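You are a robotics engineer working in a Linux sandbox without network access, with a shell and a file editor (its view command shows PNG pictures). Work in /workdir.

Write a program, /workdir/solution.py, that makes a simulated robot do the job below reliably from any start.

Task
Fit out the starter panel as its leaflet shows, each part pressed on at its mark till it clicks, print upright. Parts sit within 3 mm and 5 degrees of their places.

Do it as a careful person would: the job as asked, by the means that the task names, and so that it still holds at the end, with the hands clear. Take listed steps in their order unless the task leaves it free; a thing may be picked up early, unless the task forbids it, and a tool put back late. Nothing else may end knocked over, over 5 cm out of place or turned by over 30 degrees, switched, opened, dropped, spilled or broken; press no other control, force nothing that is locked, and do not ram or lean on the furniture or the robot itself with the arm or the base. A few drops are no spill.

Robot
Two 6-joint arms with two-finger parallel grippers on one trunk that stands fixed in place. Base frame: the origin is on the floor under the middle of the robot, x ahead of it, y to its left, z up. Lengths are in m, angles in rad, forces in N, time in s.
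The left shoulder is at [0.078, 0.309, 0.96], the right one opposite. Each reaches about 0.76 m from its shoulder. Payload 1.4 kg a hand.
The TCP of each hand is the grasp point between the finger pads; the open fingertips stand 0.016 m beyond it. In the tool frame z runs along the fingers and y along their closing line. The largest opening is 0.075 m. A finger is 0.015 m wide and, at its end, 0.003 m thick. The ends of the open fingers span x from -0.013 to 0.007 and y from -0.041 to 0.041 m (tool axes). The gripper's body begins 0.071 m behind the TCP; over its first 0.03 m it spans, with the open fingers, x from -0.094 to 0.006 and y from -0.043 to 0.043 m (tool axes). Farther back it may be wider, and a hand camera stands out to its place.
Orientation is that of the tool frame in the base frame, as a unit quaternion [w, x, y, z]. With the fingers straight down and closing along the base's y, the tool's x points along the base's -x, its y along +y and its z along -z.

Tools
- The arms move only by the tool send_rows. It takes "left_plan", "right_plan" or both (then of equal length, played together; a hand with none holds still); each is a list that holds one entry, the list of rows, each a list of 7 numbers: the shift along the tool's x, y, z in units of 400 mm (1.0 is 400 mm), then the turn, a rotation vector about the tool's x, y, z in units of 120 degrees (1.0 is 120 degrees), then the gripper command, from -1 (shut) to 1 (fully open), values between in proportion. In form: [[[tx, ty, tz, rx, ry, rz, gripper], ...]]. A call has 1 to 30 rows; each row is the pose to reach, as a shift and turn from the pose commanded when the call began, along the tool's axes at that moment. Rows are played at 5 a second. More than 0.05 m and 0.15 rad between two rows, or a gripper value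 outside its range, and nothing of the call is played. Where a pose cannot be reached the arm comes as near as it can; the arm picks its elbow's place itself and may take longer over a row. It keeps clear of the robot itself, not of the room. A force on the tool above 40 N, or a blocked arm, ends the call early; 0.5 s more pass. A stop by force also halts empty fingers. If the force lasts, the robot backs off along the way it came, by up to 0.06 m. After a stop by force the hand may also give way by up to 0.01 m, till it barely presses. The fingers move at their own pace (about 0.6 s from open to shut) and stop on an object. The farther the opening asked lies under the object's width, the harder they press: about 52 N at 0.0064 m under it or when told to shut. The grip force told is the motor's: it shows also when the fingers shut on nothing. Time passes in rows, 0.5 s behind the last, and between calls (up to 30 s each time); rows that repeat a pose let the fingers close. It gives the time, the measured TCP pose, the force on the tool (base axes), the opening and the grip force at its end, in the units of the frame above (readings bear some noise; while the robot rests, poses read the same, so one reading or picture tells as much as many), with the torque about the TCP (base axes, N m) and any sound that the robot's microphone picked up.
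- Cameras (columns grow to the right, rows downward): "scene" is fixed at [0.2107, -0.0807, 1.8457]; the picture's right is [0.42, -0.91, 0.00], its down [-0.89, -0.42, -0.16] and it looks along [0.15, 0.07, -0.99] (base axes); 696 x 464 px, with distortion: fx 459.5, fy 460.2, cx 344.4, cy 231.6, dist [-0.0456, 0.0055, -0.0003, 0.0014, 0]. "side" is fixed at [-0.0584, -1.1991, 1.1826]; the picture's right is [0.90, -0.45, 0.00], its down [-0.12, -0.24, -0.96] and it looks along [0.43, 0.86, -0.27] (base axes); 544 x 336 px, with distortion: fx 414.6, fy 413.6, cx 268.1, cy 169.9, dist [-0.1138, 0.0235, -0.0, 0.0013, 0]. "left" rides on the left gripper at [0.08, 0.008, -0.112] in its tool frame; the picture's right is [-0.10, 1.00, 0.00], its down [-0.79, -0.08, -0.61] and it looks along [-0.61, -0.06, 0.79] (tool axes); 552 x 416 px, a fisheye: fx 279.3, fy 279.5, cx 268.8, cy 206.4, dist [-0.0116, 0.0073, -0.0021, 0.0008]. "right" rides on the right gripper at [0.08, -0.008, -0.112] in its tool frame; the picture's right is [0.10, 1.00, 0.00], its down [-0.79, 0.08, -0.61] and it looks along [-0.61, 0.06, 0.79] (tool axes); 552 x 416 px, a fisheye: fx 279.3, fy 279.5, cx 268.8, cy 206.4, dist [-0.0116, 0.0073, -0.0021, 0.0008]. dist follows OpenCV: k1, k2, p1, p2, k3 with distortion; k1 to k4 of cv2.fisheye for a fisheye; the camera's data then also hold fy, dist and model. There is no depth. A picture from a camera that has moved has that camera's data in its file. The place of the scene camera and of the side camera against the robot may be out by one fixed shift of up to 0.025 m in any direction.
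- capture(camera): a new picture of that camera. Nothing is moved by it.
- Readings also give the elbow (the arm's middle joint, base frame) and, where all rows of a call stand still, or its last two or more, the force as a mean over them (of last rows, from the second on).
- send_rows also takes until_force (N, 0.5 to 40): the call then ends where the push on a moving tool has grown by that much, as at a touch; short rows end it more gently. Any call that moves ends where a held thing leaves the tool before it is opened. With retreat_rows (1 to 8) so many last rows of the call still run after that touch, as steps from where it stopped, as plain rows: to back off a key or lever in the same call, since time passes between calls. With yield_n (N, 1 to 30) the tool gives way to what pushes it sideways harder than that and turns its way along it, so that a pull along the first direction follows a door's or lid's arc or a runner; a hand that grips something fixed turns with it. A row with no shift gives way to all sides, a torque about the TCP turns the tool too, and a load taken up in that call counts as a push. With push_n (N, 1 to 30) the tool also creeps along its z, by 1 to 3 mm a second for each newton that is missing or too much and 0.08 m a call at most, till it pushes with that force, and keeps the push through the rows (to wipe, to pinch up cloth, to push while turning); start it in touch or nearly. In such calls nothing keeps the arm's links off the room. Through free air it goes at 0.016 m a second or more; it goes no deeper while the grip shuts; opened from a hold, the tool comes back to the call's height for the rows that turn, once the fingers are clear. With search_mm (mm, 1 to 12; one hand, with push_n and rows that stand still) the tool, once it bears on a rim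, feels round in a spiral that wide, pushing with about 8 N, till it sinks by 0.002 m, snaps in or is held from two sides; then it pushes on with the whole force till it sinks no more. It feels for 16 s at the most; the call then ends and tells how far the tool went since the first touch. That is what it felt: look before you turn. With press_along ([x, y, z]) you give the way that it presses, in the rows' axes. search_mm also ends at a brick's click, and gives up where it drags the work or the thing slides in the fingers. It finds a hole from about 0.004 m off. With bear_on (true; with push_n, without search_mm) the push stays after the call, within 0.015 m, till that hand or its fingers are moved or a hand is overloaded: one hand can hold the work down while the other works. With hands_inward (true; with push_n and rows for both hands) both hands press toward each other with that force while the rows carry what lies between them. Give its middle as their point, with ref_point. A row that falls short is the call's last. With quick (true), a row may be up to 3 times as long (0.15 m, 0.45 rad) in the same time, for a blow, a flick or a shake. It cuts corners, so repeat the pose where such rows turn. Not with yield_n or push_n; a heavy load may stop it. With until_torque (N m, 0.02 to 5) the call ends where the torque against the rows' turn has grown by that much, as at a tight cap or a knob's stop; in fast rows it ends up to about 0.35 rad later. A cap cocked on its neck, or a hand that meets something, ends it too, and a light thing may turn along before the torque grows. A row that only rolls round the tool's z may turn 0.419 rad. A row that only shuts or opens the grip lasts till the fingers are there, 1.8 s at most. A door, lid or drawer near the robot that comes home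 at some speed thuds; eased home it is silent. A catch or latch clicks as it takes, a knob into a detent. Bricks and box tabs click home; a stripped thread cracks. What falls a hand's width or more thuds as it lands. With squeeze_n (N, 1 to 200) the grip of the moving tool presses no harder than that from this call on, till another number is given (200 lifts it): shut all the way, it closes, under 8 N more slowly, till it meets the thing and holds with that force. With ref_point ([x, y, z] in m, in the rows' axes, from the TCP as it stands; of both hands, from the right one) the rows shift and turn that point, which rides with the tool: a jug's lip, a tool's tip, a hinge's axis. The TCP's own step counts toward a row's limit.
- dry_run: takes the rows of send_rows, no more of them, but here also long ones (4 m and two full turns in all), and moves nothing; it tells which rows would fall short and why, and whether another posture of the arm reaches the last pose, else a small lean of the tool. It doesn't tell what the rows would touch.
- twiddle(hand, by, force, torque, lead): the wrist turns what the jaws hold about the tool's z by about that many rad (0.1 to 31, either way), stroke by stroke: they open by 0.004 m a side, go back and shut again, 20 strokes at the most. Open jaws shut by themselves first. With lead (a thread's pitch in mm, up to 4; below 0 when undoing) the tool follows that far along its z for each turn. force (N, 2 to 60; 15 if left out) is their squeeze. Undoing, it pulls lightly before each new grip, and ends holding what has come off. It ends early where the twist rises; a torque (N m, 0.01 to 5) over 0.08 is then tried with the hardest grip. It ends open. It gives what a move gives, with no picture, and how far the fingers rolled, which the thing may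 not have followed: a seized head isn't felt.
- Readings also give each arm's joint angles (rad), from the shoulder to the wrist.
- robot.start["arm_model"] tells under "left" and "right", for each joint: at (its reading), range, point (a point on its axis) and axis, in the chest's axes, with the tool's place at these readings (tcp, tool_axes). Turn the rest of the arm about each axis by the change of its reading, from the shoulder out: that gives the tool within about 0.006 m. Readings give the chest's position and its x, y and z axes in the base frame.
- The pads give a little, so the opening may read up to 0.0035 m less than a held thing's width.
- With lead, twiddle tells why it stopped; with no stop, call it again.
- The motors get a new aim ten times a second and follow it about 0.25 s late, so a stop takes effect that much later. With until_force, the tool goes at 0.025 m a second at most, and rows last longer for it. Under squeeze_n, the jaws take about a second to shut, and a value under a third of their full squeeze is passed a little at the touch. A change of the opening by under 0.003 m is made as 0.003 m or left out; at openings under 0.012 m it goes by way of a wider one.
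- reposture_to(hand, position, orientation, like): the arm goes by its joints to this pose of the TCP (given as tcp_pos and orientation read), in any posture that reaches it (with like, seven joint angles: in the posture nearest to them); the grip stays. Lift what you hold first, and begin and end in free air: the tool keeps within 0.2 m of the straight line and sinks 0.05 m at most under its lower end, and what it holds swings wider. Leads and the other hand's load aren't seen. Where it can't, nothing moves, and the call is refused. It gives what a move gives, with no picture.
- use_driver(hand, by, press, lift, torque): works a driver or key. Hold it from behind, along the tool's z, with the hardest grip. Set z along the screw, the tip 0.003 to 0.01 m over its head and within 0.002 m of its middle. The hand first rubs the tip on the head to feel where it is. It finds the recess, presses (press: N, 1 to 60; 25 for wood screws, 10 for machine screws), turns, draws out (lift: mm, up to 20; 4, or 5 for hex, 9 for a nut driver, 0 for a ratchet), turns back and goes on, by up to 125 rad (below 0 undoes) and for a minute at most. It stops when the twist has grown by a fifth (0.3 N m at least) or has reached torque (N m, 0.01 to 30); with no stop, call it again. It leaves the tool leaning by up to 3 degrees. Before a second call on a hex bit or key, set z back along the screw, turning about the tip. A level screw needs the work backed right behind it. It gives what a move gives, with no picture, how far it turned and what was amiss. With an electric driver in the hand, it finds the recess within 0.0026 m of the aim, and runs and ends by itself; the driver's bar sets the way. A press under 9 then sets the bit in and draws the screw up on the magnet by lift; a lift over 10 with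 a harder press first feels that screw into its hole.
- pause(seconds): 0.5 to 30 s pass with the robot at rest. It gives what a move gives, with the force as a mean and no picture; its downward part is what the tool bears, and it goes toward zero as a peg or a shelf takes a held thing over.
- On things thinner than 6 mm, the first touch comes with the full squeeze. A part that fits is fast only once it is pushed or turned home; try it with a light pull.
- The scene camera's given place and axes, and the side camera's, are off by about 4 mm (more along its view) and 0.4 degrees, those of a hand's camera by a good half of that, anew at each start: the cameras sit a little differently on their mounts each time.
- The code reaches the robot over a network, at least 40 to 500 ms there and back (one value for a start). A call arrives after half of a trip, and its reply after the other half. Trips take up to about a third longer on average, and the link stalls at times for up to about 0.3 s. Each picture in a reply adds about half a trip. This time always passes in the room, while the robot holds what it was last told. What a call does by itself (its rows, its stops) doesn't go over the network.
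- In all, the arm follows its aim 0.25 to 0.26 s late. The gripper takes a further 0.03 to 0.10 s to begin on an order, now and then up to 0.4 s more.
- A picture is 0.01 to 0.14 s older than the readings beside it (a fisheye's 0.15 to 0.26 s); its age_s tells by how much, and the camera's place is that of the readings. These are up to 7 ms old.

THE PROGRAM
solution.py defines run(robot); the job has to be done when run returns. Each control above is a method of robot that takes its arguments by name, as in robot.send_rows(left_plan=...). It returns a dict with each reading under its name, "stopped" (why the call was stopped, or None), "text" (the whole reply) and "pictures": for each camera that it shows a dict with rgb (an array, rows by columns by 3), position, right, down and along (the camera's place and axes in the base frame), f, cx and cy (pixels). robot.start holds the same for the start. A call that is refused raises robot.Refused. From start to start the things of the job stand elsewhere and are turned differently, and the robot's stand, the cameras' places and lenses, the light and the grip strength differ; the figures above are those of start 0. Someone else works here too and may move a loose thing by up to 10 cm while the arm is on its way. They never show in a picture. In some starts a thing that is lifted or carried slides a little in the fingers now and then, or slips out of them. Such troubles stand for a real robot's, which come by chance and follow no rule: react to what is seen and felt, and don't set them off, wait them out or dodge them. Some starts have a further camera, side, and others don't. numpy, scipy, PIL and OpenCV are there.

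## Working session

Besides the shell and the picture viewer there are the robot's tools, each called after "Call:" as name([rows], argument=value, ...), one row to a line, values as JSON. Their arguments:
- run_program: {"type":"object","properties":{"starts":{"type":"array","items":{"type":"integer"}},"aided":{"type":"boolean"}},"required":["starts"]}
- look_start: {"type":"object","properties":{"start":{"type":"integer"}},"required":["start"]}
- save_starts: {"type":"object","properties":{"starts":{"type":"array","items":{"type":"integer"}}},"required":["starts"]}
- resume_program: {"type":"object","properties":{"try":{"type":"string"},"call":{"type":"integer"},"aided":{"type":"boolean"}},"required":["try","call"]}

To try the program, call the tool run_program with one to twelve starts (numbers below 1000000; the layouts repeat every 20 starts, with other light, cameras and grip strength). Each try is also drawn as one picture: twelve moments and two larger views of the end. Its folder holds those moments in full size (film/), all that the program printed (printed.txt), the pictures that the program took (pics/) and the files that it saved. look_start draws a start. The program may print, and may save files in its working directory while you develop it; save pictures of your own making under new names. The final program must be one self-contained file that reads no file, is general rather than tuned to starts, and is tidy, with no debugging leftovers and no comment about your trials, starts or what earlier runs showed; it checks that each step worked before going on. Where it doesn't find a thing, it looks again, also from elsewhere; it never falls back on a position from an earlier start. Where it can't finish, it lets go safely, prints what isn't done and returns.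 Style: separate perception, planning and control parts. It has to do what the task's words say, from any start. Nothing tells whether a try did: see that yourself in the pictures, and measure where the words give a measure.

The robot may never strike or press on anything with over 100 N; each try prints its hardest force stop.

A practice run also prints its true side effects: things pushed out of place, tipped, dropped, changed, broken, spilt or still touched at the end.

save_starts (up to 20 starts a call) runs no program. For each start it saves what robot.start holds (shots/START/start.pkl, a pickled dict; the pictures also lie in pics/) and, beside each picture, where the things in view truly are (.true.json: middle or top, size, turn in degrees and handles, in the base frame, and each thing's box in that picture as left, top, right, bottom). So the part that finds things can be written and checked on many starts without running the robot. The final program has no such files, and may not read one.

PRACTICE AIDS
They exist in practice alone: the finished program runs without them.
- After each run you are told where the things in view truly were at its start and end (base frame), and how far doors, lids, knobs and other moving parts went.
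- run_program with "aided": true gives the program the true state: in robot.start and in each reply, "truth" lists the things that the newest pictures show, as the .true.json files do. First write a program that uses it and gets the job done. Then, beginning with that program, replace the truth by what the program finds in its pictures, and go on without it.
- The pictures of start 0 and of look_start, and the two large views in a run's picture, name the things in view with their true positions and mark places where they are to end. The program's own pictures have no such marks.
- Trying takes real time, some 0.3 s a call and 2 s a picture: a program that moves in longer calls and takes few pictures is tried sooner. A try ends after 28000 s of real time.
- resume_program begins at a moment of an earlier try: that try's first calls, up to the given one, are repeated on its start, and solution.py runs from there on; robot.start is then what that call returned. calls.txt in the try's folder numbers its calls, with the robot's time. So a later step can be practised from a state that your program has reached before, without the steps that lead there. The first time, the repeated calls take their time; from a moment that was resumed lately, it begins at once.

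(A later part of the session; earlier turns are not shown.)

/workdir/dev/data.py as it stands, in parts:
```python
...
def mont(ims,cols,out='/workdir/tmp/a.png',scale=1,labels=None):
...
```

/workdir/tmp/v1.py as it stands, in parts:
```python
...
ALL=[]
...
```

```bash
cd /workdir && cat src/e_vision.py dev/base0.py dev/data.py dev/build.sh
```

```text
# =============================================================================
# Perception: pictures, and fitting the models' edges to them
# =============================================================================

class View:
    """One picture with its lens, its camera's pose in the world and its usable pixels."""

    def __init__(self, picture, T):
        self.rgb = np.asarray(picture["rgb"], np.float32)
        self.T = T
        self.fisheye = picture.get("model") == "fisheye"
        self.focal = np.array([picture["f"], picture.get("fy", picture["f"])])
        self.centre = np.array([picture["cx"], picture["cy"]])
        self.dist = np.array(picture.get("dist", np.zeros(5)), float)
        self.usable = np.zeros(self.rgb.shape[:2], np.uint8)
        self.usable[2:-2, 2:-2] = 1
        if self.fisheye:
            rows, columns = np.indices(self.usable.shape)
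            self.usable[np.hypot(columns - self.centre[0], rows - self.centre[1]) > 0.97 * self.focal[0]] = 0

    @property
    def eye(self):
        return self.T[:3, 3]

    def project(self, points):
        x, y, z = np.moveaxis((points - self.eye) @ self.T[:3, :3], -1, 0)
        k = self.dist
        if self.fisheye:
            r = np.hypot(x, y) + 1e-12
            t = np.minimum(np.arctan2(r, z), 1.6)
            s = t * t
            scale = t * (1 + s * (k[0] + s * (k[1] + s * (k[2] + s * k[3])))) / r
            u, v = x * scale, y * scale
        else:
            z = np.maximum(z, 0.5 * np.hypot(x, y) + 1e-9)
            x, y = x / z, y / z
            s = x * x + y * y
            scale = 1 + s * (k[0] + s * (k[1] + s * k[4]))
            u = x * scale + 2 * k[2] * x * y + k[3] * (s + 2 * x * x)
            v = y * scale + k[2] * (s + 2 * y * y) + 2 * k[3] * x * y
        return np.stack([u, v], -1) * self.focal + self.centre

    def rays(self, pixels):
        K = np.array([[self.focal[0], 0, self.centre[0]], [0, self.focal[1], self.centre[1]], [0, 0, 1]])
        undistort = cv2.fisheye.undistortPoints if self.fisheye else cv2.undistortPoints
        flat = undistort(np.array(pixels, float).reshape(-1, 1, 2), K, self.dist)[:, 0]
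        return unit(np.c_[flat, np.ones(len(flat))]) @ self.T[:3, :3].T

    def sees(self, points):
        return lookup(self.usable, self.project(points)) > 0

    def block(self, corners, margin=2):
        """Rule out the pixels that a convex solid with these corners covers."""
        share = np.linspace(0, 1, 7)[:, None, None, None]
        pixels = self.project((corners[:, None] * share + corners[None] * (1 - share)).reshape(-1, 3))
        hull = cv2.convexHull(pixels.round().astype(np.int32))
        cv2.fillConvexPoly(self.usable, hull, 0)
        cv2.polylines(self.usable, [hull], True, 0, 2 * margin)


def lookup(image, pixels):
    """Nearest-pixel values; places beyond the picture read its border."""
    columns = np.clip(pixels[..., 0] + 0.5, 0, image.shape[1] - 1).astype(int)
    rows = np.clip(pixels[..., 1] + 0.5, 0, image.shape[0] - 1).astype(int)
    return image[rows, columns]


class Outline:
    """The edge samples of some bodies that one view shows, and the contrast due at each."""

    STEP = 0.5

    def __init__(self, view, bodies, others):
        self.view = view
        points = np.vstack([apply(b.T, b.shape.edge_points) for b in bodies])
        tangents = np.vstack([b.shape.edge_tangents @ b.T[:3, :3].T for b in bodies])
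        printed = np.concatenate([b.shape.edge_printed for b in bodies])
        everything = list(bodies) + list(others)
        reach = np.linalg.norm(points - view.eye, axis=1)
        rays = (points - view.eye) / reach[:, None]
        across = np.cross(rays, tangents)
        length = np.linalg.norm(across, axis=1)
        keep = np.flatnonzero(view.sees(points) & (length > 0.25))
        keep = keep[cast(everything, view.eye, rays[keep], True)[0] > reach[keep] - 1.2 * MM]
        self.points, self.tangents, self.printed = points[keep], tangents[keep], printed[keep]
        aside = unit(across[keep]) * 1.3 / view.focal[0]
        (_, before, _), (_, after, _) = (cast(everything, view.eye, unit(rays[keep] + s * aside)) for s in (-1, 1))
        known = (before >= 0) & (after >= 0)
        contrast = np.log((PAINT_RGB[after] + 15) / (PAINT_RGB[before] + 15)) * known[:, None]
        brightness = contrast.mean(1)
        hue = contrast - brightness[:, None]
        self.brighter = np.sign(brightness) * (np.abs(brightness) > 0.75)
        self.hue = unit(hue) * (np.linalg.norm(hue, axis=1, keepdims=True) > 0.2)
        self.weight = length[keep] * np.where((before != after) | self.printed, 1.0, 0.5)

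    def measure(self, G, frame, reach):
        """With the bodies moved by G: how each sample shifts across its edge (pixels) for a twist
        about `frame`, and the edge strength (0 to 1) in steps across it, up to `reach` pixels."""
        view = self.view
        points, tangents = apply(G, self.points), self.tangents @ G[:3, :3].T
        across = unit(np.cross(points - view.eye, tangents))
        pixels, ahead, beside = view.project(np.array([points, points + 1e-4 * tangents, points + 1e-4 * across]))
        along = unit(ahead - pixels)
        normal = along[:, ::-1] * (1, -1)
        gain = ((beside - pixels) * normal).sum(1, keepdims=True) / 1e-4
        normal = normal * np.sign(gain)
        push = (np.abs(gain) * across) @ frame[:3, :3]
        jacobian = np.c_[push, np.cross(apply(inverse(frame), points), push)]

        offsets = np.arange(-reach - 3, reach + 3.01, self.STEP)
        grid = pixels[:, None] + normal[:, None] * offsets[:, None]
        profile = sum(cv2.remap(view.rgb, (grid + k * along[:, None]).astype(np.float32), None, cv2.INTER_LINEAR)
                      for k in (-1.2, 0, 1.2)) / 3
        taps = np.arange(-4, 5)
        kernel = taps * np.exp(-taps ** 2 / 5.0)
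        slope = cv2.filter2D(profile, -1, (kernel / (kernel @ taps) / self.STEP)[None])
        slope /= cv2.blur(profile, (25, 1), borderType=cv2.BORDER_REPLICATE) + 15
        brightness = slope.mean(2)
        wrong_way = brightness * self.brighter[:, None] < 0
        strength = np.abs(brightness) * np.where(wrong_way, 0.15, 1.0)
        hue_change = np.einsum("nkc,nc->nk", slope, self.hue)
        strength = np.maximum(strength * np.where(self.hue.any(1), 0.5, 1.0)[:, None] + 1.2 * hue_change, 0)
        if self.printed.any():
            level = cv2.GaussianBlur(profile[self.printed].mean(2), (5, 1), 1.0) + 15
            rims = np.roll(level, 4, 1), np.roll(level, -4, 1)
            strength[self.printed] = np.maximum((rims[0] + rims[1] - np.abs(rims[0] - rims[1]) / 2) / 2 / level - 1, 0)
        strength = strength * lookup(view.usable, grid)
        return jacobian, (strength / (strength + 0.06))[:, 6:-6]

    @classmethod
    def peaks(cls, strength, spread):
        """Offset and height of the most likely edge along each profile."""
        offsets = (np.arange(strength.shape[1]) - strength.shape[1] // 2)[1:-1] * cls.STEP
        left, middle, right = strength[:, :-2], strength[:, 1:-1], strength[:, 2:]
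        crest = (middle >= left) & (middle > right)
        best = (middle ** 2 * crest * np.exp(-0.5 * (offsets / spread) ** 2)).argmax(1)
        left, middle, right, crest = (a[np.arange(len(best)), best] for a in (left, middle, right, crest))
        fraction = np.clip(0.5 * (left - right) / (left - 2 * middle + right - 1e-9), -1, 1)
        return offsets[best] + cls.STEP * fraction, middle * crest


class Fit:
    """Moves bodies as one till their edges lie on those in the views.

    `sigma` is how far they may be out, as a twist about `frame`.  Afterwards G is the motion in the
    world, `match` the share of the edges that were found and `information` what the edges tell
    about the twist."""

    def __init__(self, views, bodies, others, frame, sigma, outline=Outline):
        self.frame, self.sigma = frame, np.asarray(sigma, float)
        self.twist, self.information = np.zeros(6), np.zeros((6, 6))
        self.match = self.support = 0.0
        for searching in (True, False):
            moved = [Body(b.shape, self.G @ b.T) for b in bodies]
            self.traced_at = self.G
            self.outlines = [o for o in (outline(v, moved, others) for v in views) if len(o.points) > 5]
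            if not self.outlines:
                return
            self.weight = np.concatenate([o.weight for o in self.outlines])
            if searching:
                self._search()
            for spread in (3.0, 2.0) if searching else (1.5, 1.0):
                self._refine(spread)

    @property
    def G(self):
        return self.frame @ from_twist(self.twist) @ inverse(self.frame)

    @property
    def covariance(self):
        return np.linalg.inv(self.information + np.diag(self.sigma ** -2.0))

    def _measure(self, reach):
        results = [o.measure(self.G @ inverse(self.traced_at), self.frame, reach) for o in self.outlines]
        return np.vstack([r[0] for r in results]), np.vstack([r[1] for r in results])

    def _search(self):
        """Random search over the whole range of doubt, so that nearby wrong edges don't trap the fit."""
        doubt = np.percentile(np.linalg.norm(self._measure(1)[0] * self.sigma, axis=1), 80)
        if doubt < 1:
            return
        reach = int(min(2.5 * doubt + 2, 36))
        jacobian, strength = self._measure(reach)
        pick = slice(None, None, len(jacobian) // 300 + 1)
        jacobian, strength, weight = jacobian[pick] * self.sigma, strength[pick], self.weight[pick]
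        random = np.random.default_rng(0)
        best = np.zeros((1, 6))
        for scale in (1.0, 0.5, 0.25, 0.12):
            blur = max(0.6, 0.3 * scale * min(doubt, 12)) / Outline.STEP
            soft = cv2.dilate(strength.astype(np.float32) ** 2, np.ones((1, 2 * int(blur / 2) + 1)))
            soft = cv2.GaussianBlur(soft, (6 * int(blur) + 1, 1), blur)
            soft[:, [0, -1]] = 0
            trials = np.vstack([best, best[random.integers(len(best), size=500)] + scale * random.normal(size=(500, 6))])
            index = np.clip((trials @ jacobian.T + reach) / Outline.STEP + 0.5, 0, soft.shape[1] - 1).astype(int)
            score = soft[np.arange(len(soft)), index] @ weight / weight.sum() - 0.003 * (trials ** 2).sum(1)
            best = trials[np.argsort(-score)[:10]]
        self.twist = best[0] * self.sigma

    def _refine(self, spread):
        jacobian, strength = self._measure(int(2 * spread + 1))
        offsets, height = Outline.peaks(strength, spread)
        trust = self.weight * np.clip((height - 0.12) / 0.3, 0, 1)
        noise = 0.4 ** 2 * max(3.0, trust.sum() / 60)
        step = np.zeros(6)
        for _ in range(4):
            weight = trust / (1 + ((offsets - jacobian @ step) / (0.6 * spread)) ** 2) ** 2 / noise
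            self.information = jacobian.T @ (weight[:, None] * jacobian)
            step = self.covariance @ (jacobian.T @ (weight * offsets) - self.twist / self.sigma ** 2)
        self.twist = to_twist(from_twist(step) @ from_twist(self.twist))
        self.support = trust @ np.exp(-0.5 * ((offsets - jacobian @ step) / 0.7) ** 2)
        self.match = self.support / self.weight.sum()
import numpy as np, pickle, time, os, sys
from scipy.spatial.transform import Rotation as Rot
def q2R(q): return Rot.from_quat([q[1],q[2],q[3],q[0]]).as_matrix()
def rv(v): return Rot.from_rotvec(v).as_matrix()
def Rx(d): return rv([np.radians(d),0,0])
def Ry(d): return rv([0,np.radians(d),0])
def Rz(d): return rv([0,0,np.radians(d)])
DOWN=np.diag([-1.,1,-1])
LOG=[]
class Arm:
    def __init__(s,robot,h):
        s.r=robot; s.h=h; s.last=robot.start
        s.p=np.array(robot.start[h+'_tcp_pos']); s.R=q2R(robot.start[h+'_orientation']); s.g=robot.start[h+'_finger_gap']/0.0375-1
        s.g=min(1,s.g)
    def meas(s): return np.array(s.last[s.h+'_tcp_pos']),q2R(s.last[s.h+'_orientation'])
    def move(s,p=None,R=None,gap=None,step=0.04,astep=0.13,hold=0,tag='',**kw):
        p=s.p if p is None else np.array(p,float); R=s.R if R is None else R
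        if gap is not None: s.g=float(np.clip(gap/0.0375-1,-1,1))
        d=s.R.T@(p-s.p); w=Rot.from_matrix(s.R.T@R).as_rotvec()
        n=int(max(1,np.ceil(np.linalg.norm(d)/step),np.ceil(np.linalg.norm(w)/astep)))
        n=min(n,30-hold)
        rows=[[*(d*k/n/0.4),*(w*k/n/np.radians(120)),s.g] for k in range(1,n+1)]
        rows+= [rows[-1]]*hold
        rows=[[float(x) for x in r] for r in rows]
        t=time.time()
        s.last=s.r.send_rows(**{s.h+'_plan':[rows]},**kw)
        s.p,s.R=p,R
        mp,mR=s.meas()
        print(s.h,tag,'t=%.1f'%s.last['clock'],'cmd',p.round(4),'err',((mp-p)*1000).round(1),np.degrees(Rot.from_matrix(mR@R.T).as_rotvec()).round(1),'F',s.last[s.h+'_wrist_force'],'gap',s.last[s.h+'_finger_gap'],s.last[s.h+'_grasp_force'],s.last['stopped'],list(s.last.get('pictures',{})),'rt %.1f'%(time.time()-t))
        LOG.append(dict(kind='move',tag=tag,h=s.h,p=p,R=R,rep=s.last))
        return s.last
    def snap(s,cam=None,tag=''):
        r=s.r.capture(camera=cam or s.h); LOG.append(dict(kind='cap',tag=tag,h=s.h,cam=cam or s.h,rep=r,prev=s.last)); return r
def save(): pickle.dump(LOG,open('log.pkl','wb'))
UP,FORE,FO,WR,TZ,TX,OFF=.264,.25224,.24017,.074,.1664,.044,.02
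LO=np.array([-2.583,-1.536,.035,-1.536,.035,-2.059]); HI=np.array([3.019,2.059,3.054,1.536,3.107,2.059])
def ik(h,p,R):
    s=1 if h=='right' else -1
    W=np.array(p)-R@[TX,0,TZ]-[.06,-s*.3,.96]
    yaw=np.arctan2(W[1],W[0]); Q=rv([0,0,-yaw])@R
    t=np.arctan2(Q[0,2],Q[2,2])%(2*np.pi); a=np.arcsin(-Q[1,2])
    M=(rv([0,t,0])@rv([a,0,0])).T@Q; roll=np.arctan2(M[1,0],M[0,0])
    u=np.hypot(W[0],W[1])-OFF-WR*np.sin(t); v=W[2]-WR*np.cos(t)
    c=(u*u+v*v-UP**2-FORE**2)/(2*UP*FORE)
    if abs(c)>1: return None
    e=np.arccos(c); q2=np.arctan2(u,v)-np.arctan2(FORE*np.sin(e),UP+FORE*np.cos(e))
    q=np.array([s*yaw,q2,e+FO,t-q2-e-FO,np.pi/2+s*a,s*roll])
    return q if (q>LO).all() and (q<HI).all() else None
import cv2
def cam_R(c): return np.c_[c['right'],c['down'],c['along']]
def cam_K(c): return np.array([[c['f'],0,c['cx']],[0,c.get('fy',c['f']),c['cy']],[0,0,1.]])
def rays(c,uv):
    uv=np.array(uv,float).reshape(-1,1,2)
    n=(cv2.fisheye.undistortPoints if c['model']=='fisheye' else cv2.undistortPoints)(uv,cam_K(c),np.array(c['dist'],float))[:,0]
    return np.c_[n,np.ones(len(n))]@cam_R(c).T
def onz(c,uv,z):
    d=rays(c,uv); return c['position']+d*((z-c['position'][2])/d[:,2:])
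def fk(h,q):
    s=1 if h=='right' else -1
    yaw=s*q[0]
    r=np.array([np.cos(yaw),np.sin(yaw),0]); n=np.array([-np.sin(yaw),np.cos(yaw),0]); z=np.array([0,0,1.])
    d=lambda t:np.sin(t)*r+np.cos(t)*z
    t=q[1]+q[2]+q[3]
    W=np.array([.06,-s*.3,.96])+OFF*r+UP*d(q[1])+FORE*d(q[1]+q[2]-FO)+WR*d(t)
    R=np.c_[np.cross(n,d(t)),n,d(t)]@rv([s*(q[4]-np.pi/2),0,0])@rv([0,0,s*q[5]])
    return W+R@[TX,0,TZ],R
def qm(A): return np.delete(A.last[A.h+'_joint angles'],2)
def jpath(A,qs,gap=None,tag='',quiet=False,**kw):
    if gap is not None: A.g=float(np.clip(gap/0.0375-1,-1,1))
    rows=[]
    for q in qs:
        p,R=fk(A.h,q)
        rows.append([float(x) for x in (*(A.R.T@(p-A.p)/.4),*(Rot.from_matrix(A.R.T@R).as_rotvec()/np.radians(120)),A.g)])
    t=time.time()
    A.last=A.r.send_rows(**{A.h+'_plan':[rows]},**kw); A.p,A.R=p,R; A.qc=np.array(q)
    extra=[x for x in A.last['text'].split('\n') if 'reach' in x or 'sound' in x or 'click' in x]
    if not quiet or extra: print(A.h,tag,'t=%.1f'%A.last['clock'],'qerr',((qm(A)-q)*1000).round(0),'F',A.last[A.h+'_wrist_force'],A.last['stopped'],extra,'rt %.1f'%(time.time()-t))
    LOG.append(dict(kind='jmove',tag=tag,h=A.h,qs=np.array(qs),p=p,R=R,rep=A.last))
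def jmove(A,q,hold=0,**kw):
    q0=getattr(A,'qc',None)
    if q0 is None: q0=ik(A.h,A.p,A.R)
    n=1
    while True:
        qs=[q0+(q-q0)*k/n for k in range(n+1)]; P=[fk(A.h,x) for x in qs]
        if all(np.linalg.norm(a[0]-b[0])<.045 and Rot.from_matrix(a[1].T@b[1]).magnitude()<.11 for a,b in zip(P,P[1:])): break
        n+=1
    qs=qs[1:]+[q]*hold
    for i in range(0,len(qs),16): jpath(A,qs[i:i+16],**kw)
import pickle,numpy as np
def caps(run):
    L=pickle.load(open(f'/workdir/runs/{run}/log.pkl','rb')); out=[]
    for l in L:
        if l['kind']=='cap':
            c=dict(l['rep']['pictures'][l['cam']]); c['cam']=l['cam']; c['tag']=l['tag']; c['prev']=l['prev']; c['truth']=l['rep'].get('truth')
            if l['cam'] in('left','right'): c['q']=np.delete(l['prev'][l['cam']+'_joint angles'],2); c['gap']=l['prev'][l['cam']+'_finger_gap']
            out.append(c)
    return out
def mont(ims,cols,out='/workdir/tmp/a.png',scale=1,labels=None):
    import cv2
    r=[]
    for i,im in enumerate(ims):
        im=np.ascontiguousarray(im[...,::-1] if im.ndim==3 else np.dstack([im]*3))
        if scale!=1: im=cv2.resize(im,None,fx=scale,fy=scale,interpolation=cv2.INTER_CUBIC if scale>1 else cv2.INTER_AREA)
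        cv2.putText(im,str(labels[i] if labels is not None else i),(2,12),0,0.45,(0,255,255),1); r.append(im)
    h=max(i.shape[0] for i in r); w=max(i.shape[1] for i in r)
    r=[np.pad(i,((0,h-i.shape[0]),(0,w-i.shape[1]),(0,0))) for i in r]
    while len(r)%cols: r.append(r[0]*0)
    cv2.imwrite(out,np.vstack([np.hstack(r[i:i+cols]) for i in range(0,len(r),cols)]))
#!/bin/bash
cd /workdir; cat src/[a-z]_*.py > dev/lib.py
```

```bash
cd /workdir && cat tmp/dims3.py tmp/v1.py tmp/dims.py; cat tmp/pan.py | head -80
```

```text
from dims import *
from data import *
def derivs(fn,p,names,sh,P,D):
    out=[]
    on=[((P>lo-2e-5)&(P<hi+2e-5)).all(1) for lo,hi in zip(sh.lo,sh.hi)]
    for n in names:
        r=fn({**p,n:p[n]+1}); b=np.array([x[1] for x in list(r[0])+list(r[1])]); r0=fn(p); b0=np.array([x[1] for x in list(r0[0])+list(r0[1])])
        d=np.zeros_like(P)
        for i,s,k in zip(*np.nonzero(abs(b-b0)>1e-9)):
            m=on[i]&(abs(P[:,k]-b0[i,s,k])<3e-5); d[m,k]=b[i,s,k]-b0[i,s,k]
        if len(r)>2:
            l,l0=np.reshape(r[2],(-1,2,3))*MM,np.reshape(r0[2],(-1,2,3))*MM
            for a,a0 in zip(l,l0):
                m=((P>a0.min(0)-1e-6)&(P<a0.max(0)+1e-6)).all(1); d[m]=(a-a0).mean(0)
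        out.append(d)
    return out
def bundle(fn,p,res,fixed,its=5,others=None):
    p=dict(p); names=[k for k in p if k not in fixed]; res=[list(r) for r in res]
    for it in range(its):
        sh=Shape(*fn(p),spacing=1.5*MM if len(fn(p))<3 else 3*MM); H=0;g=0;ms=[]
        for r in res:
            v=r[1]; b=Body(sh,r[2]); oth=r[4] if others is None else others(b)
            f=Fit([v],[b],oth,shift(b.middle),[.001,.001,.001,.01,.01,.01] if others else [.002,.002,.002,.03,.03,.03]); b.T=r[2]=f.G@b.T; r[3]=f.match; ms.append(f.match)
            if f.match<.5: continue
            o=Outline(v,[b],r[4] if others is None else others(b)); J,S=o.measure(np.eye(4),b.T,4); off,ht=Outline.peaks(S,2.5 if it<3 else 1.2)
            w=o.weight*np.clip((ht-.15)/.3,0,1)/(1+(off/(2 if it<2 else .6))**2)
            P=apply(inverse(b.T),o.points)
            B=np.array([(d*J[:,:3]).sum(1) for d in derivs(fn,p,names,sh,P,None)]).T
            B=B-J@np.linalg.solve(J.T@(w[:,None]*J)+np.diag([1e4]*3+[1e2]*3),J.T@(w[:,None]*B))
            H=H+B.T@(w[:,None]*B); g=g+B.T@(w*off)
        for k,d in zip(names,np.linalg.solve(H+2*np.eye(len(names)),g)): p[k]=round(float(p[k]+d),2)
    return p,res,np.median(ms)
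def face(v,T,axis,val,u,w,res=.25):
    a,b=np.meshgrid(np.arange(*u,res),np.arange(w[1],w[0],-res))
    P=np.stack({2:[a,b,a*0+val],1:[a,a*0+val,b],0:[a*0+val,a,b]}[axis],-1)*MM
    return cv2.remap(v.rgb,v.project(apply(T,P)).astype('f4'),None,cv2.INTER_CUBIC).clip(0,255).astype('u1')
def grid(im,x0,y1,res,step=5,big=10):
    h,w=im.shape[:2]; o=im.copy()
    for x in range(int(np.ceil(x0/step))*step,int(x0+w*res),step):
        u=int(round((x-x0)/res)); cv2.line(o,(u,0),(u,h),(255,0,0) if x==0 else (0,255,255) if x%big==0 else (255,255,0))
    for y in range(int(y1//step)*step,int(y1-h*res),-step):
        v=int(round((y1-y)/res)); cv2.line(o,(0,v),(w,v),(255,0,0) if y==0 else (0,255,255) if y%big==0 else (255,255,0))
    return cv2.addWeighted(im,.7,o,.3,0)
if __name__=='__main__':
    OUT=pickle.load(open('tmp/dims.pkl','rb')); NEW={}; ims=[]
    for name,res in OUT.items():
        fn,p=M[name]; p,res,m=bundle(fn,p,res,['l']); print(name,round(m,2),p); NEW[name]=(p,res)
        if name in('orange relay','green terminal','grey terminal'): continue
        res=[r for r in res if r[3]>.6]
        eye=[unit(apply(inverse(r[2]),r[1].eye)-[0,0,.03]) for r in res]
        r=res[int(np.argmax([e[2] for e in eye]))]
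        top=face(r[1],r[2],2,p.get('h2',p['h1']),(-30,30),(-42,42)); sho=face(r[1],r[2],2,p['h1'],(-30,30),(-42,42))
        m=abs(np.arange(42,-42,-.25))<p.get('l2',0)/2; sho[m]=top[m]
        i=int(np.argmax([abs(e[1]) for e in eye])); r=res[i]
        ims.append(np.vstack([grid(sho,-30,42,.25),grid(face(r[1],r[2],1,np.sign(eye[i][1])*p['l']/2,(-30,30),(0,60)),-30,60,.25)]))
    pickle.dump(NEW,open('tmp/dims3.pkl','wb')); mont(ims,5,scale=1.3)
import sys; sys.path[:0]=['dev','src']
from data import *
ALL=[]
for r in ('005_start4','005_start8','005_start6','006_start4','006_start8','006_start6'):
    for i,c in enumerate(caps(r)): c['id']=f'{r[-1]}:{i+(100 if r[2]=="6" else 0)}'; ALL.append(c)
def show(tags,out,cols=5,scale=1.3):
    S=[c for t in tags for c in ALL if c['tag']==t]
    mont([c['rgb'][0:210,150:400][::-1,::-1] for c in S],cols,out,scale,[c['id'] for c in S])
if __name__=='__main__':
    show(['wide breaker','narrow breaker','blue timer'],'tmp/a.png',6,1.1)
    S=[c for c in ALL if c['tag'] in('hand',)]
    mont([c['rgb'][::-1,::-1] for c in S[:6]],3,'tmp/b.png',1,[c['id'] for c in S])
import sys; sys.path[:0]=['dev','tmp']
from lib import *
def feet(pt,p): return [box(pt,p['w'],(s*p['nw']/2,s*p['l']/2),(0,p['nh'])) for s in(-1,1)]
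def breaker(p,col): return feet('white',p)+[box('white',p['w'],p['l'],(p['nh'],p['h1'])),box('white',p['w'],p['l2'],(p['h1'],p['h2'])),box(col,p['tw'],(p['t0'],p['t1']),(p['h2'],p['h3']))],[]
def term(p,c,lab): return feet(c,p)+[box(c,p['w'],p['l'],(p['nh'],p['h1'])),box(c,p['w'],p['l2'],(p['h1'],p['h2']))],[box(lab,p['lw'],p['ll'],(p['h2']-1,p['h2']))]
TD=dict(w=12,l=50,nw=36,nh=6,h1=34,l2=16,h2=42,lw=9,ll=11)
M={
'wide breaker':(lambda p:breaker(p,'red'),dict(w=53,l=80,nw=36,nh=6,h1=46,l2=45,h2=68,h3=74,tw=48,t0=-13,t1=-5)),
'narrow breaker':(lambda p:breaker(p,'black'),dict(w=17.6,l=80,nw=36,nh=6,h1=46,l2=45,h2=68,h3=74,tw=12,t0=-13,t1=-5)),
'blue timer':(lambda p:(feet('navy',p)+[box('navy',p['w'],p['l'],(p['nh'],p['h1'])),box('navy',p['w'],p['l2'],(p['h1'],p['h2'])),box('white',p['d'],around(p['dy'],p['d']),(p['h2'],p['h3']))],[]),dict(w=22,l=80,nw=36,nh=6,h1=46,l2=45,h2=67,h3=70,d=13,dy=6)),
'rail contactor':(lambda p:(feet('slate',p)+[box('slate',p['w'],p['l'],(p['nh'],p['h0'])),box('light',p['w'],p['l'],(p['h0'],p['h1'])),box('light',p['w'],p['l2'],(p['h1'],p['h2'])),box('blue',p['bw'],around(p['by'],p['bl']),(p['h2'],p['h3']))],[]),dict(w=45,l=76,nw=36,nh=6,h0=30,h1=56,l2=46,h2=76,h3=79,bw=22,bl=16,by=0)),
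'overload relay':(lambda p:(feet('slate',p)+[box('slate',p['w'],p['l'],(p['nh'],p['h1'])),box('light',p['w'],p['l2'],(p['h1'],p['h2'])),box('blue',around(p['dx'],12),around(p['dy'],12),(p['h2'],p['h3'])),box('red',around(p['rx'],7),around(p['ry'],7),(p['h2'],p['h3'])),box('blue',around(p['bx'],7),around(p['ry'],7),(p['h2'],p['h3']))],[]),dict(w=45,l=72,nw=36,nh=6,h1=46,l2=44,h2=70,h3=73,dx=-9,dy=5,rx=7,ry=8,bx=15)),
'relay socket':(lambda p:(feet('black',p)+[box('black',p['w'],p['l'],(p['nh'],p['h1'])),box('black',p['w'],p['l2'],(p['h1'],p['h2']))],[]),dict(w=27,l=58,nw=36,nh=6,h1=21,l2=32,h2=30)),
'black contact block':(lambda p:([box('black',p['w'],p['l'],(0,p['h1'])),box('black',p['w'],p['l2'],(p['h1'],p['h2']))],[box('white',p['lw'],p['ll'],(p['h2']-1,p['h2']))]),dict(w=44,l=46,h1=24,l2=20,h2=32,lw=35,ll=12)),
'orange relay':(lambda p:([box('black',p['w'],p['l'],(p['h0'],p['h1'])),box('orange',p['w2'],p['l2'],(p['h1'],41))]+[box('steel',around(s*p['px'],1),around(k*p['py'],3),(0,p['h0'])) for s in(-1,1) for k in(-1.5,-.5,.5,1.5)],[]),dict(w=21,l=27,w2=21,l2=27,h0=6,h1=9,px=5,py=6)),
'grey terminal':(lambda p:term(p,'grey','white'),dict(TD)),'green terminal':(lambda p:term(p,'green','yellow'),dict(TD)),'blue terminal':(lambda p:term(p,'blue','white'),dict(TD)),
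'end stop':(lambda p:(feet('black',p)+[box('black',p['w'],p['l'],(p['nh'],p['h1']))],[]),dict(w=9.5,l=48,nw=36,nh=6,h1=32)),
}
def overlay(v,bodies,others=(),crop=None,scale=2):
    o=Outline(v,bodies,others); uv=v.project(o.points)
    if crop is None:
        c=v.project(bodies[0].middle).astype(int); crop=(c[0]-100,c[1]-100,200,200)
    x,y,w,h=crop
    im=cv2.warpAffine(v.rgb.clip(0,255).astype('u1'),np.array([[scale,0,-x*scale],[0,scale,-y*scale]],float),(int(w*scale),int(h*scale)),flags=cv2.INTER_CUBIC)
    for u in (uv-(x,y))*scale: cv2.circle(im,tuple((u*8).round().astype(int)),7,(255,0,255),-1,cv2.LINE_AA,3)
    return im
if __name__=='__main__':
    from v1 import *
    import json
    OUT={}
    for name,(fn,p) in M.items():
        sh=Shape(*fn(p)); res=[]
        for c in ALL:
            if c['tag']!=name: continue
            v=View(c,pose(np.c_[c['right'],c['down'],c['along']],c['position'])); v.T[:3,:3]=turn(rotvec(v.T[:3,:3])); v.usable[215:]=0
            tt=[t for t in c['truth'] if t['name']==name]
            if not tt: continue
            t=min(tt,key=lambda t:np.linalg.norm(v.project(np.array(t['centre']))-(275,85)))
            if np.linalg.norm(v.project(np.array(t['centre']))-(275,85))>70: continue
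            z=t['foot_top_z'][0]; ground=[Body(Shape([box('wood' if z>.725 else 'table',2000,2000,(-30,-15))],spacing=1),shift([0,0,z]))] if t['tilt'] in(0,90) else []
            Rs=[about(Z,t['yaw'])] if t['tilt']<45 else [about(Z,a)@about(Y,s*t['tilt']) for a in range(0,360,20) for s in((-1,1) if name[:4] in('wide','blue','over') else (1,))]
            best=None
            for R in Rs:
              for d in ([(0,0,0)] if len(Rs)>1 else [(0,0,0),(.01,0,0),(-.01,0,0),(0,.01,0),(0,-.01,0)]):
                ce=np.array(t['centre'])+d; b=Body(sh,pose(R,ce-R@sh.middle))
                f=Fit([v],[b],ground,shift(ce),[.008,.008,.006,.07,.07,.12]); b.T=f.G@b.T
                if f.match>.25: f=Fit([v],[b],ground,shift(b.middle),[.003,.003,.004,.07,.07,.07]); b.T=f.G@b.T
                if best is None or f.support>best[0].support: best=(f,b)
            res.append((c['id'],v,best[1].T,best[0].match,ground))
        print(name,[(r[0],round(r[3],2)) for r in res]); OUT[name]=res
    pickle.dump(OUT,open('tmp/dims.pkl','wb'))
# bundle adjustment of the panel's flat features
import sys; sys.path[:0]=['dev','src']
from data import *
from a_geometry import *
from scipy.optimize import least_squares
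from scipy.ndimage import gaussian_filter1d as g1
def projc(c,Xc):
    r=np.hypot(Xc[...,0],Xc[...,1])+1e-12; t=np.arctan2(r,Xc[...,2]); k=c['dist']
    d=t*(1+k[0]*t**2+k[1]*t**4+k[2]*t**6+k[3]*t**8)/r
    return np.stack([c['f']*d*Xc[...,0]+c['cx'],c['fy']*d*Xc[...,1]+c['cy']],-1)
def rect(c,T,z,res=.5,ex=130,ey=150):
    x,y=np.meshgrid(np.arange(-ex,ex+.01,res),np.arange(ey,-ey-.01,-res))
    uv=projc(c,apply(inverse(T),np.stack([x,y,x*0+z],-1)*MM)).astype('f4')
    return cv2.remap(c['rgb'],uv,None,cv2.INTER_CUBIC),cv2.remap(c['ok'].astype('u1'),uv,None,cv2.INTER_NEAREST)>0
def load(run,centre):
    C=[c for c in caps(run) if c['cam'] in HANDS]
    W=inverse(pose(about(Z,-90),[*centre,.729]))
    for h in HANDS:
        S=np.array([c['rgb'].max(2) for c in C if c['cam']==h and c['tag']!='ramp'])
        if not len(S): continue
        ok=np.percentile(S,85,axis=0)>100
        ok=cv2.erode(cv2.morphologyEx(ok.astype('u1'),cv2.MORPH_OPEN,np.ones((5,5))),np.ones((7,7)))>0
        for c in C:
            if c['cam']==h: c['ok']=ok
    for c in C: c['T0']=W@pose(np.c_[c['right'],c['down'],c['along']],c['position']); c['T0'][:3,:3]=turn(rotvec(c['T0'][:3,:3])); c['T']=c['T0'].copy()
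    return C
def hp(im,ok,s1,s2):
    g=np.log(im[...,2].astype('f4')+10); w=ok.astype('f4')
    b=lambda s: cv2.GaussianBlur(g*w,(0,0),s)/(cv2.GaussianBlur(w,(0,0),s)+1e-6)
    return (b(s1)-b(s2))*w
P0=dict(hx=110,hy=130,ry=75,mh=43,sx=-63.3,sp=25.5,sl=7,sw=2.5,sz=3.5,u0=-86,u1=-32,u2=-13.5,u3=5.5,u4=28.5,u5=56.5,u6=66.5,l0=-86,l1=-40,l2=6,l3=19,l4=32,l5=44.5,l6=57.5,l7=70,l8=80.5)
def segs(p):
    S=[];z=2
    hx,hy=p['hx'],130
    # kind: 0 dark line, +1 brighter on the left of the direction
    for a,b in (((-hx,-hy),(hx,-hy)),((hx,-hy),(hx,hy)),((hx,hy),(-hx,hy)),((-hx,hy),(-hx,-hy))): S.append(((*a,z),(*b,z),1,60))
    for s,n,m in ((1,'u',7),(-1,'l',9)):
        y=s*p['ry']
        for e in (-1,1):
            S.append(((p[n+'0'],y+e*p['mh'],z),(p[n+str(m-1)],y+e*p['mh'],z),0,40))
            for i in range(m): S.append(((p[n+str(i)],y+e*25,z),(p[n+str(i)],y+e*40,z),0,6))
        for i in range(6):
            x=p['sx']+i*p['sp'];l,w=p['sl'],p['sw']
            for a,b,k in (((-l+1,-w),(l-1,-w),4),((l,-w+1),(l,w-1),2),((l-1,w),(-l+1,w),4),((-l,w-1),(-l,-w+1),2)): S.append(((x+a[0],y+a[1],p['sz']),(x+b[0],y+b[1],p['sz']),-1,k))
    P=[];D=[];K=[]
    for a,b,k,n in S:
        a,b=np.array(a),np.array(b); t=(np.arange(n)+.5)/n
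        P.append(a+t[:,None]*(b-a)); D.append(np.tile(unit(b-a),(n,1))); K+=[k]*n
    return np.vstack(P)*MM,np.vstack(D),np.array(K)
def coarse(c,p):
    P,D,K=segs(p); tm=np.full((341,301,3),80,'u1'); tm[40:301,40:261]=200; tm[155:186,50:251]=80
    for s in(1,-1):
        for i in range(6):
            x=int(150+p['sx']+i*p['sp']); tm[170-s*75-2:170-s*75+3,x-7:x+8]=60
    for q,d in zip(P[K==0]/MM,D[K==0]): cv2.line(tm,(int(150.5+q[0]-2*d[0]),int(170.5-q[1]+2*d[1])),(int(150.5+q[0]+2*d[0]),int(170.5-q[1]-2*d[1])),(110,)*3)
    im,ok=rect(c,c['T'],2,1,190,210)
    r=cv2.matchTemplate(hp(im,ok,2,12),hp(tm,np.ones(tm.shape[:2]),2,12),cv2.TM_CCORR)
    iy,ix=np.unravel_index(r.argmax(),r.shape)
    c['T']=shift([-(ix-40)*MM,(iy-40)*MM,0])@c['T']
def match(c,P,D,K,R):
    Ti=inverse(c['T']); uv=projc(c,apply(Ti,P)); t=unit(projc(c,apply(Ti,P+D*MM))-uv); n=np.c_[t[:,1],-t[:,0]]
    s=np.arange(-R-3,R+3.01,.5)
    G=(uv[:,None]+n[:,None]*s[None,:,None]).astype('f4')
    g=np.log(c['rgb'].astype('f4')+10); g=g[...,2]*.5+g[...,1]*.3+g[...,0]*.2
    pr=sum(cv2.remap(g,(G+k*t[:,None]).astype('f4'),None,cv2.INTER_CUBIC) for k in(-1,0,1))/3
    ok=cv2.remap(c['ok'].astype('u1'),G,None,cv2.INTER_NEAREST).min(1)>0
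    resp=np.where((K==0)[:,None],g1(pr,1.8,order=2)*4,g1(pr,1.4,order=1)*K[:,None])[:,6:-6]; s=s[6:-6]
    i=np.clip((resp*np.exp(-.5*(s/R)**2)).argmax(1),1,len(s)-2); a=np.arange(len(P))
    l,m,r=resp[a,i-1],resp[a,i],resp[a,i+1]
    off=s[i]+.5*np.clip(.5*(l-r)/(l-2*m+r-1e-9),-1,1)
    ok&=(m>.015)&(m>=l)&(m>=r)
    out=np.cross(D,Z); ok&=~((K==1)&(((c['T'][:3,3]-P)*out).sum(1)>0))
    return np.where(ok)[0],(uv+n*off[:,None])[ok],n[ok]
def fit(c,P,D,K,Rs):
    for R in Rs:
        i,q,n=match(c,P,D,K,R)
        f=lambda x:((projc(c,apply(inverse(c['T']@from_twist(x)),P[i]))-q)*n).sum(1)
        s=least_squares(lambda x:np.r_[f(x),x[:3]*50,x[3:]*20],np.zeros(6),loss='cauchy',f_scale=R/5,max_nfev=8)
        r=f(s.x); c['T']=c['T']@from_twist(s.x)
    c['m']=(i,q,n); c['good']=(abs(r)<.5).mean(); c['n']=len(r); c['med']=np.median(abs(r))
```

View /workdir/start0/pics/000_scene.png

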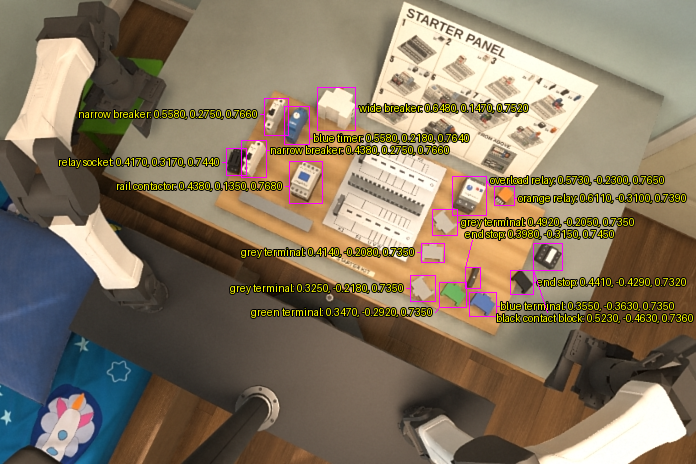

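```bash
cd /workdir && cat tmp/cal.py; cat dev/e3.py; cat shots/0/pics/*scene*.true.json | head -60
```

```text
import sys; sys.path[:0]=['dev','src']
from a_geometry import *
import pickle, base0
from scipy.optimize import least_squares
np.set_printoptions(suppress=True,linewidth=200)
p,ALL=pickle.load(open('tmp/pan.pkl','rb'))
# nominal FK against readings
D=[(c['cam'],c['q'],np.array(c['prev'][c['cam']+'_tcp_pos'])) for C in ALL.values() for c in C]
def res(P):
    base0.UP,base0.FORE,base0.FO,base0.WR,base0.TZ,base0.TX,base0.OFF=P
    return np.concatenate([base0.fk(h,q)[0]-p for h,q,p in D])
s=least_squares(res,[.264,.2522,.2402,.0768,.1636,.044,.02]); print(s.x.round(5),s.fun.std(),abs(s.fun).max())
def FK(h,q): p,R=base0.fk(h,q); return pose(R,p)
def jac(h,q):
    T=FK(h,q); return np.array([np.r_[(FK(h,q+e*1e-6)[:3,3]-T[:3,3]),rotvec(FK(h,q+e*1e-6)[:3,:3]@T[:3,:3].T)]/1e-6 for e in np.eye(6)]).T
def grav(h,q):
    T=FK(h,q); J=jac(h,q); r=T[:3,:3]@[-.044,0,-.09]
    t=np.array([-(J[:3,i]+np.cross(J[3:,i],r))[2] for i in range(6)])*10
    t[1]+=(np.sin(q[1])*.264*2.5+np.sin(q[1]+q[2]-.24)*.25*1.3)*10; t[2]+=np.sin(q[1]+q[2]-.24)*.25*13
    return t
cen={'004_start4':(.4,0),'004_start13':(.45,-.05),'004_start16':(.5,0)}
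if __name__=='__main__':
  for r,C in ALL.items():
    W=pose(about(Z,-90),[*cen[r],.729])
    for h in HANDS:
        S=[c for c in C if c['cam']==h and c['good']>.8 and c['tag']!='ramp']
        M=[inverse(FK(h,c['q']))@W@c['T0'] for c in S]; M0=M[0]
        print(r,h,len(S),'mount',M0[:3,3].round(4),(np.std([to_twist(inverse(M0)@m) for m in M],0)*1000).round(2))
        for c in S: c['g']=grav(h,c['q'])
        for name,use in (('off',[0,0]),('off+sag',[1,0]),('off+sag+play',[1,1])):
            def res(x):
                out=[]
                for c in S:
                    T=c['T'].copy(); T[:3,3]*=1+x[18]
                    q=c['q']+x[:6]+use[0]*x[19:25]*c['g']+use[1]*x[25:31]*np.tanh(c['g']/.05)
                    E=inverse(W@from_twist(x[12:18])@T)@FK(h,q)@M0@from_twist(x[6:12])
                    out.append(to_twist(M0@E@inverse(M0))*[1000,1000,1000,200,200,200])
                return np.r_[np.ravel(out),x[:6]*10,x[6:9]*200,x[9:12]*100,x[12:15]*10,x[15:18]*1000,x[19:]*10]
            s=least_squares(res,np.zeros(31),loss='soft_l1'); e=s.fun[:6*len(S)].reshape(-1,6)
            print('  ',name,(e.std(0)*[1,1,1,5,5,5]).round(2),'off',(s.x[:6]*1000).round(0),'cam',(s.x[6:12]*1000).round(1),'pan',(s.x[12:15]*1000).round(1),'sc',s.x[18].round(4),(s.x[20:25]*1000).round(1),(s.x[26:31]*1000).round(1))
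GP=np.array([[x,y,z] for y in(-.05,0,.05) for x,z in((0,.016),(-.05,-.03),(-.1,-.07),(.01,-.04),(.1,-.1),(.06,-.09),(-.1,-.16))])
def safe(p,R,T,C,m=.014):
    P=p+GP@R.T
    if ((P[:,0]<.22)&(P[:,2]<.93)).any(): return False
    if P[:,2].min()<.729+m: return False
    if ((abs(P[:,0]-C[0])<.15)&(abs(P[:,1]-C[1])<.14)&(P[:,2]<.78+m)).any(): return False
    if ((P[:,1]<C[1]+.18)&(P[:,1]>C[1]-.37)&(P[:,0]>C[0]+.13+(P[:,2]-.72)*.55)).any(): return False
    for t in T:
        if ((np.linalg.norm(P[:,:2]-t['centre'][:2],axis=1)<np.linalg.norm(t['size'])/2+.02)&(P[:,2]<t['foot_top_z'][1]+m)).any(): return False
    return True
def good(q): return q is not None and (q>LO+.06).all() and (q<HI-.06).all() and q[2]>.55
def views(h,c,T,C,rng,n):
    out=[]
    for k in range(6000):
        R=rv([*rng.normal(0,.5,2),0])@Rz(rng.uniform(-130,130))@DOWN
        if R[2,2]>-.55: continue
        look=R@np.array([-.2,0,.98]); d=rng.uniform(.12,.21)
        p=c-look*d-R@[.08,0,-.112]
        if not safe(p,R,T,C): continue
        up=p+[0,0,max(0,.845-(p+GP@R.T)[:,2].min())]
        q,qu=ik(h,p,R),ik(h,up,R)
        if good(q) and good(qu): out.append((look,d,q,qu))
    ch=[]
    for k in range(n):
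        if not out: break
        sc=[(min([np.linalg.norm(o[0]-x[0]) for x in ch]) if ch else -3*o[0][2])-6*o[1] for o in out]
        ch.append(out.pop(int(np.argmax(sc))))
    return sorted(ch,key=lambda o:o[2][5])
WANT={0.19:['wide breaker','narrow breaker','rail contactor','overload relay'],0.2:['wide breaker','blue timer','rail contactor','overload relay'],0.25:['cover','grey terminal','blue terminal']}
def run(robot):
    A={h:Arm(robot,h) for h in ('left','right')}
    rng=np.random.default_rng(0); T=robot.start['truth']
    nb=[t for t in T if t['name']=='narrow breaker']
    C=np.array([np.mean([t['centre'][0] for t in nb])+.002,nb[0]['centre'][1]-.325,.73])
    want=WANT[round(T[0]['centre'][1],2)]
    try:
        park=np.array([-.9,.1,1.6,1.3,1.57,0])
        for h in A: jmove(A[h],park,quiet=True)
        for h in A:
            a=A[h]; todo=[]
            for n in want:
                if n=='panel': todo+=[(n,C+[x,.05 if h=='left' else -.05,.02]) for x in(-.07,0,.07)]
                elif n=='cover':
                    if h=='left': todo+=[(n,C+[-.15,y,0]) for y in(.13,.3)]
                elif n!='hand':
                    c=np.array([t for t in T if t['name']==n][0]['centre'])
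                    if (c[1]>C[1])==(h=='left'): todo.append((n,c))
            for n,c in todo:
                for look,d,q,qu in views(h,c,T,C,rng,5):
                    jmove(a,qu,quiet=True); jmove(a,q,hold=3,quiet=True); a.snap(tag=n); jmove(a,qu,quiet=True)
            jmove(a,park,quiet=True)
        if 'hand' in want:
            R=Rz(90)@Ry(-75)@DOWN
            jmove(A['right'],ik('right',np.array([.3,-.13,1.02])-R@[.08,0,-.112],R),quiet=True)
            for yaw,gap in((0,.075),(-45,.075),(-90,.075),(-90,.04),(-90,0),(0,0),(20,.04)):
                R=Rz(yaw)@DOWN
                jmove(A['left'],ik('left',np.array([.3,.15,.96])+R@[.03,0,0],R),gap=gap,hold=5,quiet=True); A['right'].snap(tag='hand'); A['left'].snap(tag='own')
    finally: save()
{"time_s": 0.0, "things": [{"name": "wide breaker", "centre": [0.648, 0.147, 0.752], "size": [0.053, 0.08, 0.074], "yaw": 0.0, "tilt": 101, "foot_top_z": [0.718, 0.786], "box": [317, 87, 355, 130]}, {"name": "narrow breaker", "centre": [0.558, 0.275, 0.766], "size": [0.018, 0.08, 0.074], "yaw": -90.0, "tilt": 0, "foot_top_z": [0.729, 0.803], "box": [264, 98, 288, 135]}, {"name": "narrow breaker", "centre": [0.438, 0.275, 0.766], "size": [0.018, 0.08, 0.074], "yaw": -90.0, "tilt": 0, "foot_top_z": [0.729, 0.803], "box": [241, 140, 266, 177]}, {"name": "blue timer", "centre": [0.558, 0.218, 0.764], "size": [0.022, 0.08, 0.07], "yaw": -90.0, "tilt": 0, "foot_top_z": [0.729, 0.799], "box": [284, 106, 309, 144]}, {"name": "relay socket", "centre": [0.417, 0.317, 0.744], "size": [0.027, 0.058, 0.03], "yaw": 99.0, "tilt": 0, "foot_top_z": [0.729, 0.759], "box": [226, 148, 246, 175]}, {"name": "end stop", "centre": [0.441, -0.429, 0.732], "size": [0.01, 0.048, 0.033], "yaw": -90.0, "tilt": 95, "foot_top_z": [0.72, 0.744], "box":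 [510, 270, 533, 294]}, {"name": "rail contactor", "centre": [0.438, 0.135, 0.768], "size": [0.045, 0.076, 0.079], "yaw": -90.0, "tilt": 0, "foot_top_z": [0.729, 0.808], "box": [289, 161, 322, 203]}, {"name": "overload relay", "centre": [0.573, -0.23, 0.765], "size": [0.045, 0.072, 0.073], "yaw": -90.0, "tilt": 0, "foot_top_z": [0.729, 0.802], "box": [452, 176, 486, 215]}, {"name": "grey terminal", "centre": [0.325, -0.218, 0.735], "size": [0.012, 0.05, 0.042], "yaw": 109.0, "tilt": 90, "foot_top_z": [0.729, 0.741], "box": [410, 275, 435, 301]}, {"name": "grey terminal", "centre": [0.492, -0.205, 0.735], "size": [0.012, 0.05, 0.042], "yaw": 113.0, "tilt": 90, "foot_top_z": [0.729, 0.741], "box": [432, 209, 457, 235]}, {"name": "grey terminal", "centre": [0.414, -0.208, 0.735], "size": [0.012, 0.05, 0.042], "yaw": 19.0, "tilt": 90, "foot_top_z": [0.729, 0.741], "box": [421, 243, 444, 262]}, {"name": "blue terminal", "centre": [0.355, -0.363, 0.735], "size": [0.012, 0.05, 0.042], "yaw": 0.0, "tilt": 90, "foot_top_z": [0.729, 0.741], "box": [469, 292, 496, 316]}, {"name": "green terminal", "centre": [0.347, -0.292, 0.735], "size": [0.012, 0.05, 0.042], "yaw": 0.0, "tilt": 90, "foot_top_z": [0.729, 0.741], "box": [439, 282, 466, 307]}, {"name": "end stop", "centre": [0.398, -0.315, 0.745], "size": [0.01, 0.048, 0.033], "yaw": -90.0, "tilt": 0, "foot_top_z": [0.729, 0.762], "box": [465, 267, 480, 288]}, {"name": "orange relay", "centre": [0.611, -0.31, 0.739], "size": [0.021, 0.027, 0.041], "yaw": -18.0, "tilt": 90, "foot_top_z": [0.729, 0.75], "box": [494, 186, 514, 205]}, {"name": "black contact block", "centre": [0.523, -0.463, 0.736], "size": [0.044, 0.046, 0.032], "yaw": -7.0, "tilt": 0, "foot_top_z": [0.72, 0.752], "box": [533, 243, 562, 270]}]}
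```

```bash
cd /workdir && export OPENBLAS_NUM_THREADS=1 && cat > tmp/v3.py <<'E'
import sys; sys.path[:0]=['dev','tmp']
from v1 import *
S=[c for c in ALL if c['tag']=='panel']
print(len(S))
mont([c['rgb'][0:250,40:510][::-1,::-1] for c in S[:15]],3,'tmp/a.png',1.2,[c['id'] for c in S])
S=[c for c in ALL if c['tag']=='cover']
print(len(S))
mont([c['rgb'][0:250,40:510][::-1,::-1] for c in S[:12]],3,'tmp/b.png',1.2,[c['id'] for c in S])
E
python tmp/v3.py
```

```text
30
12
```

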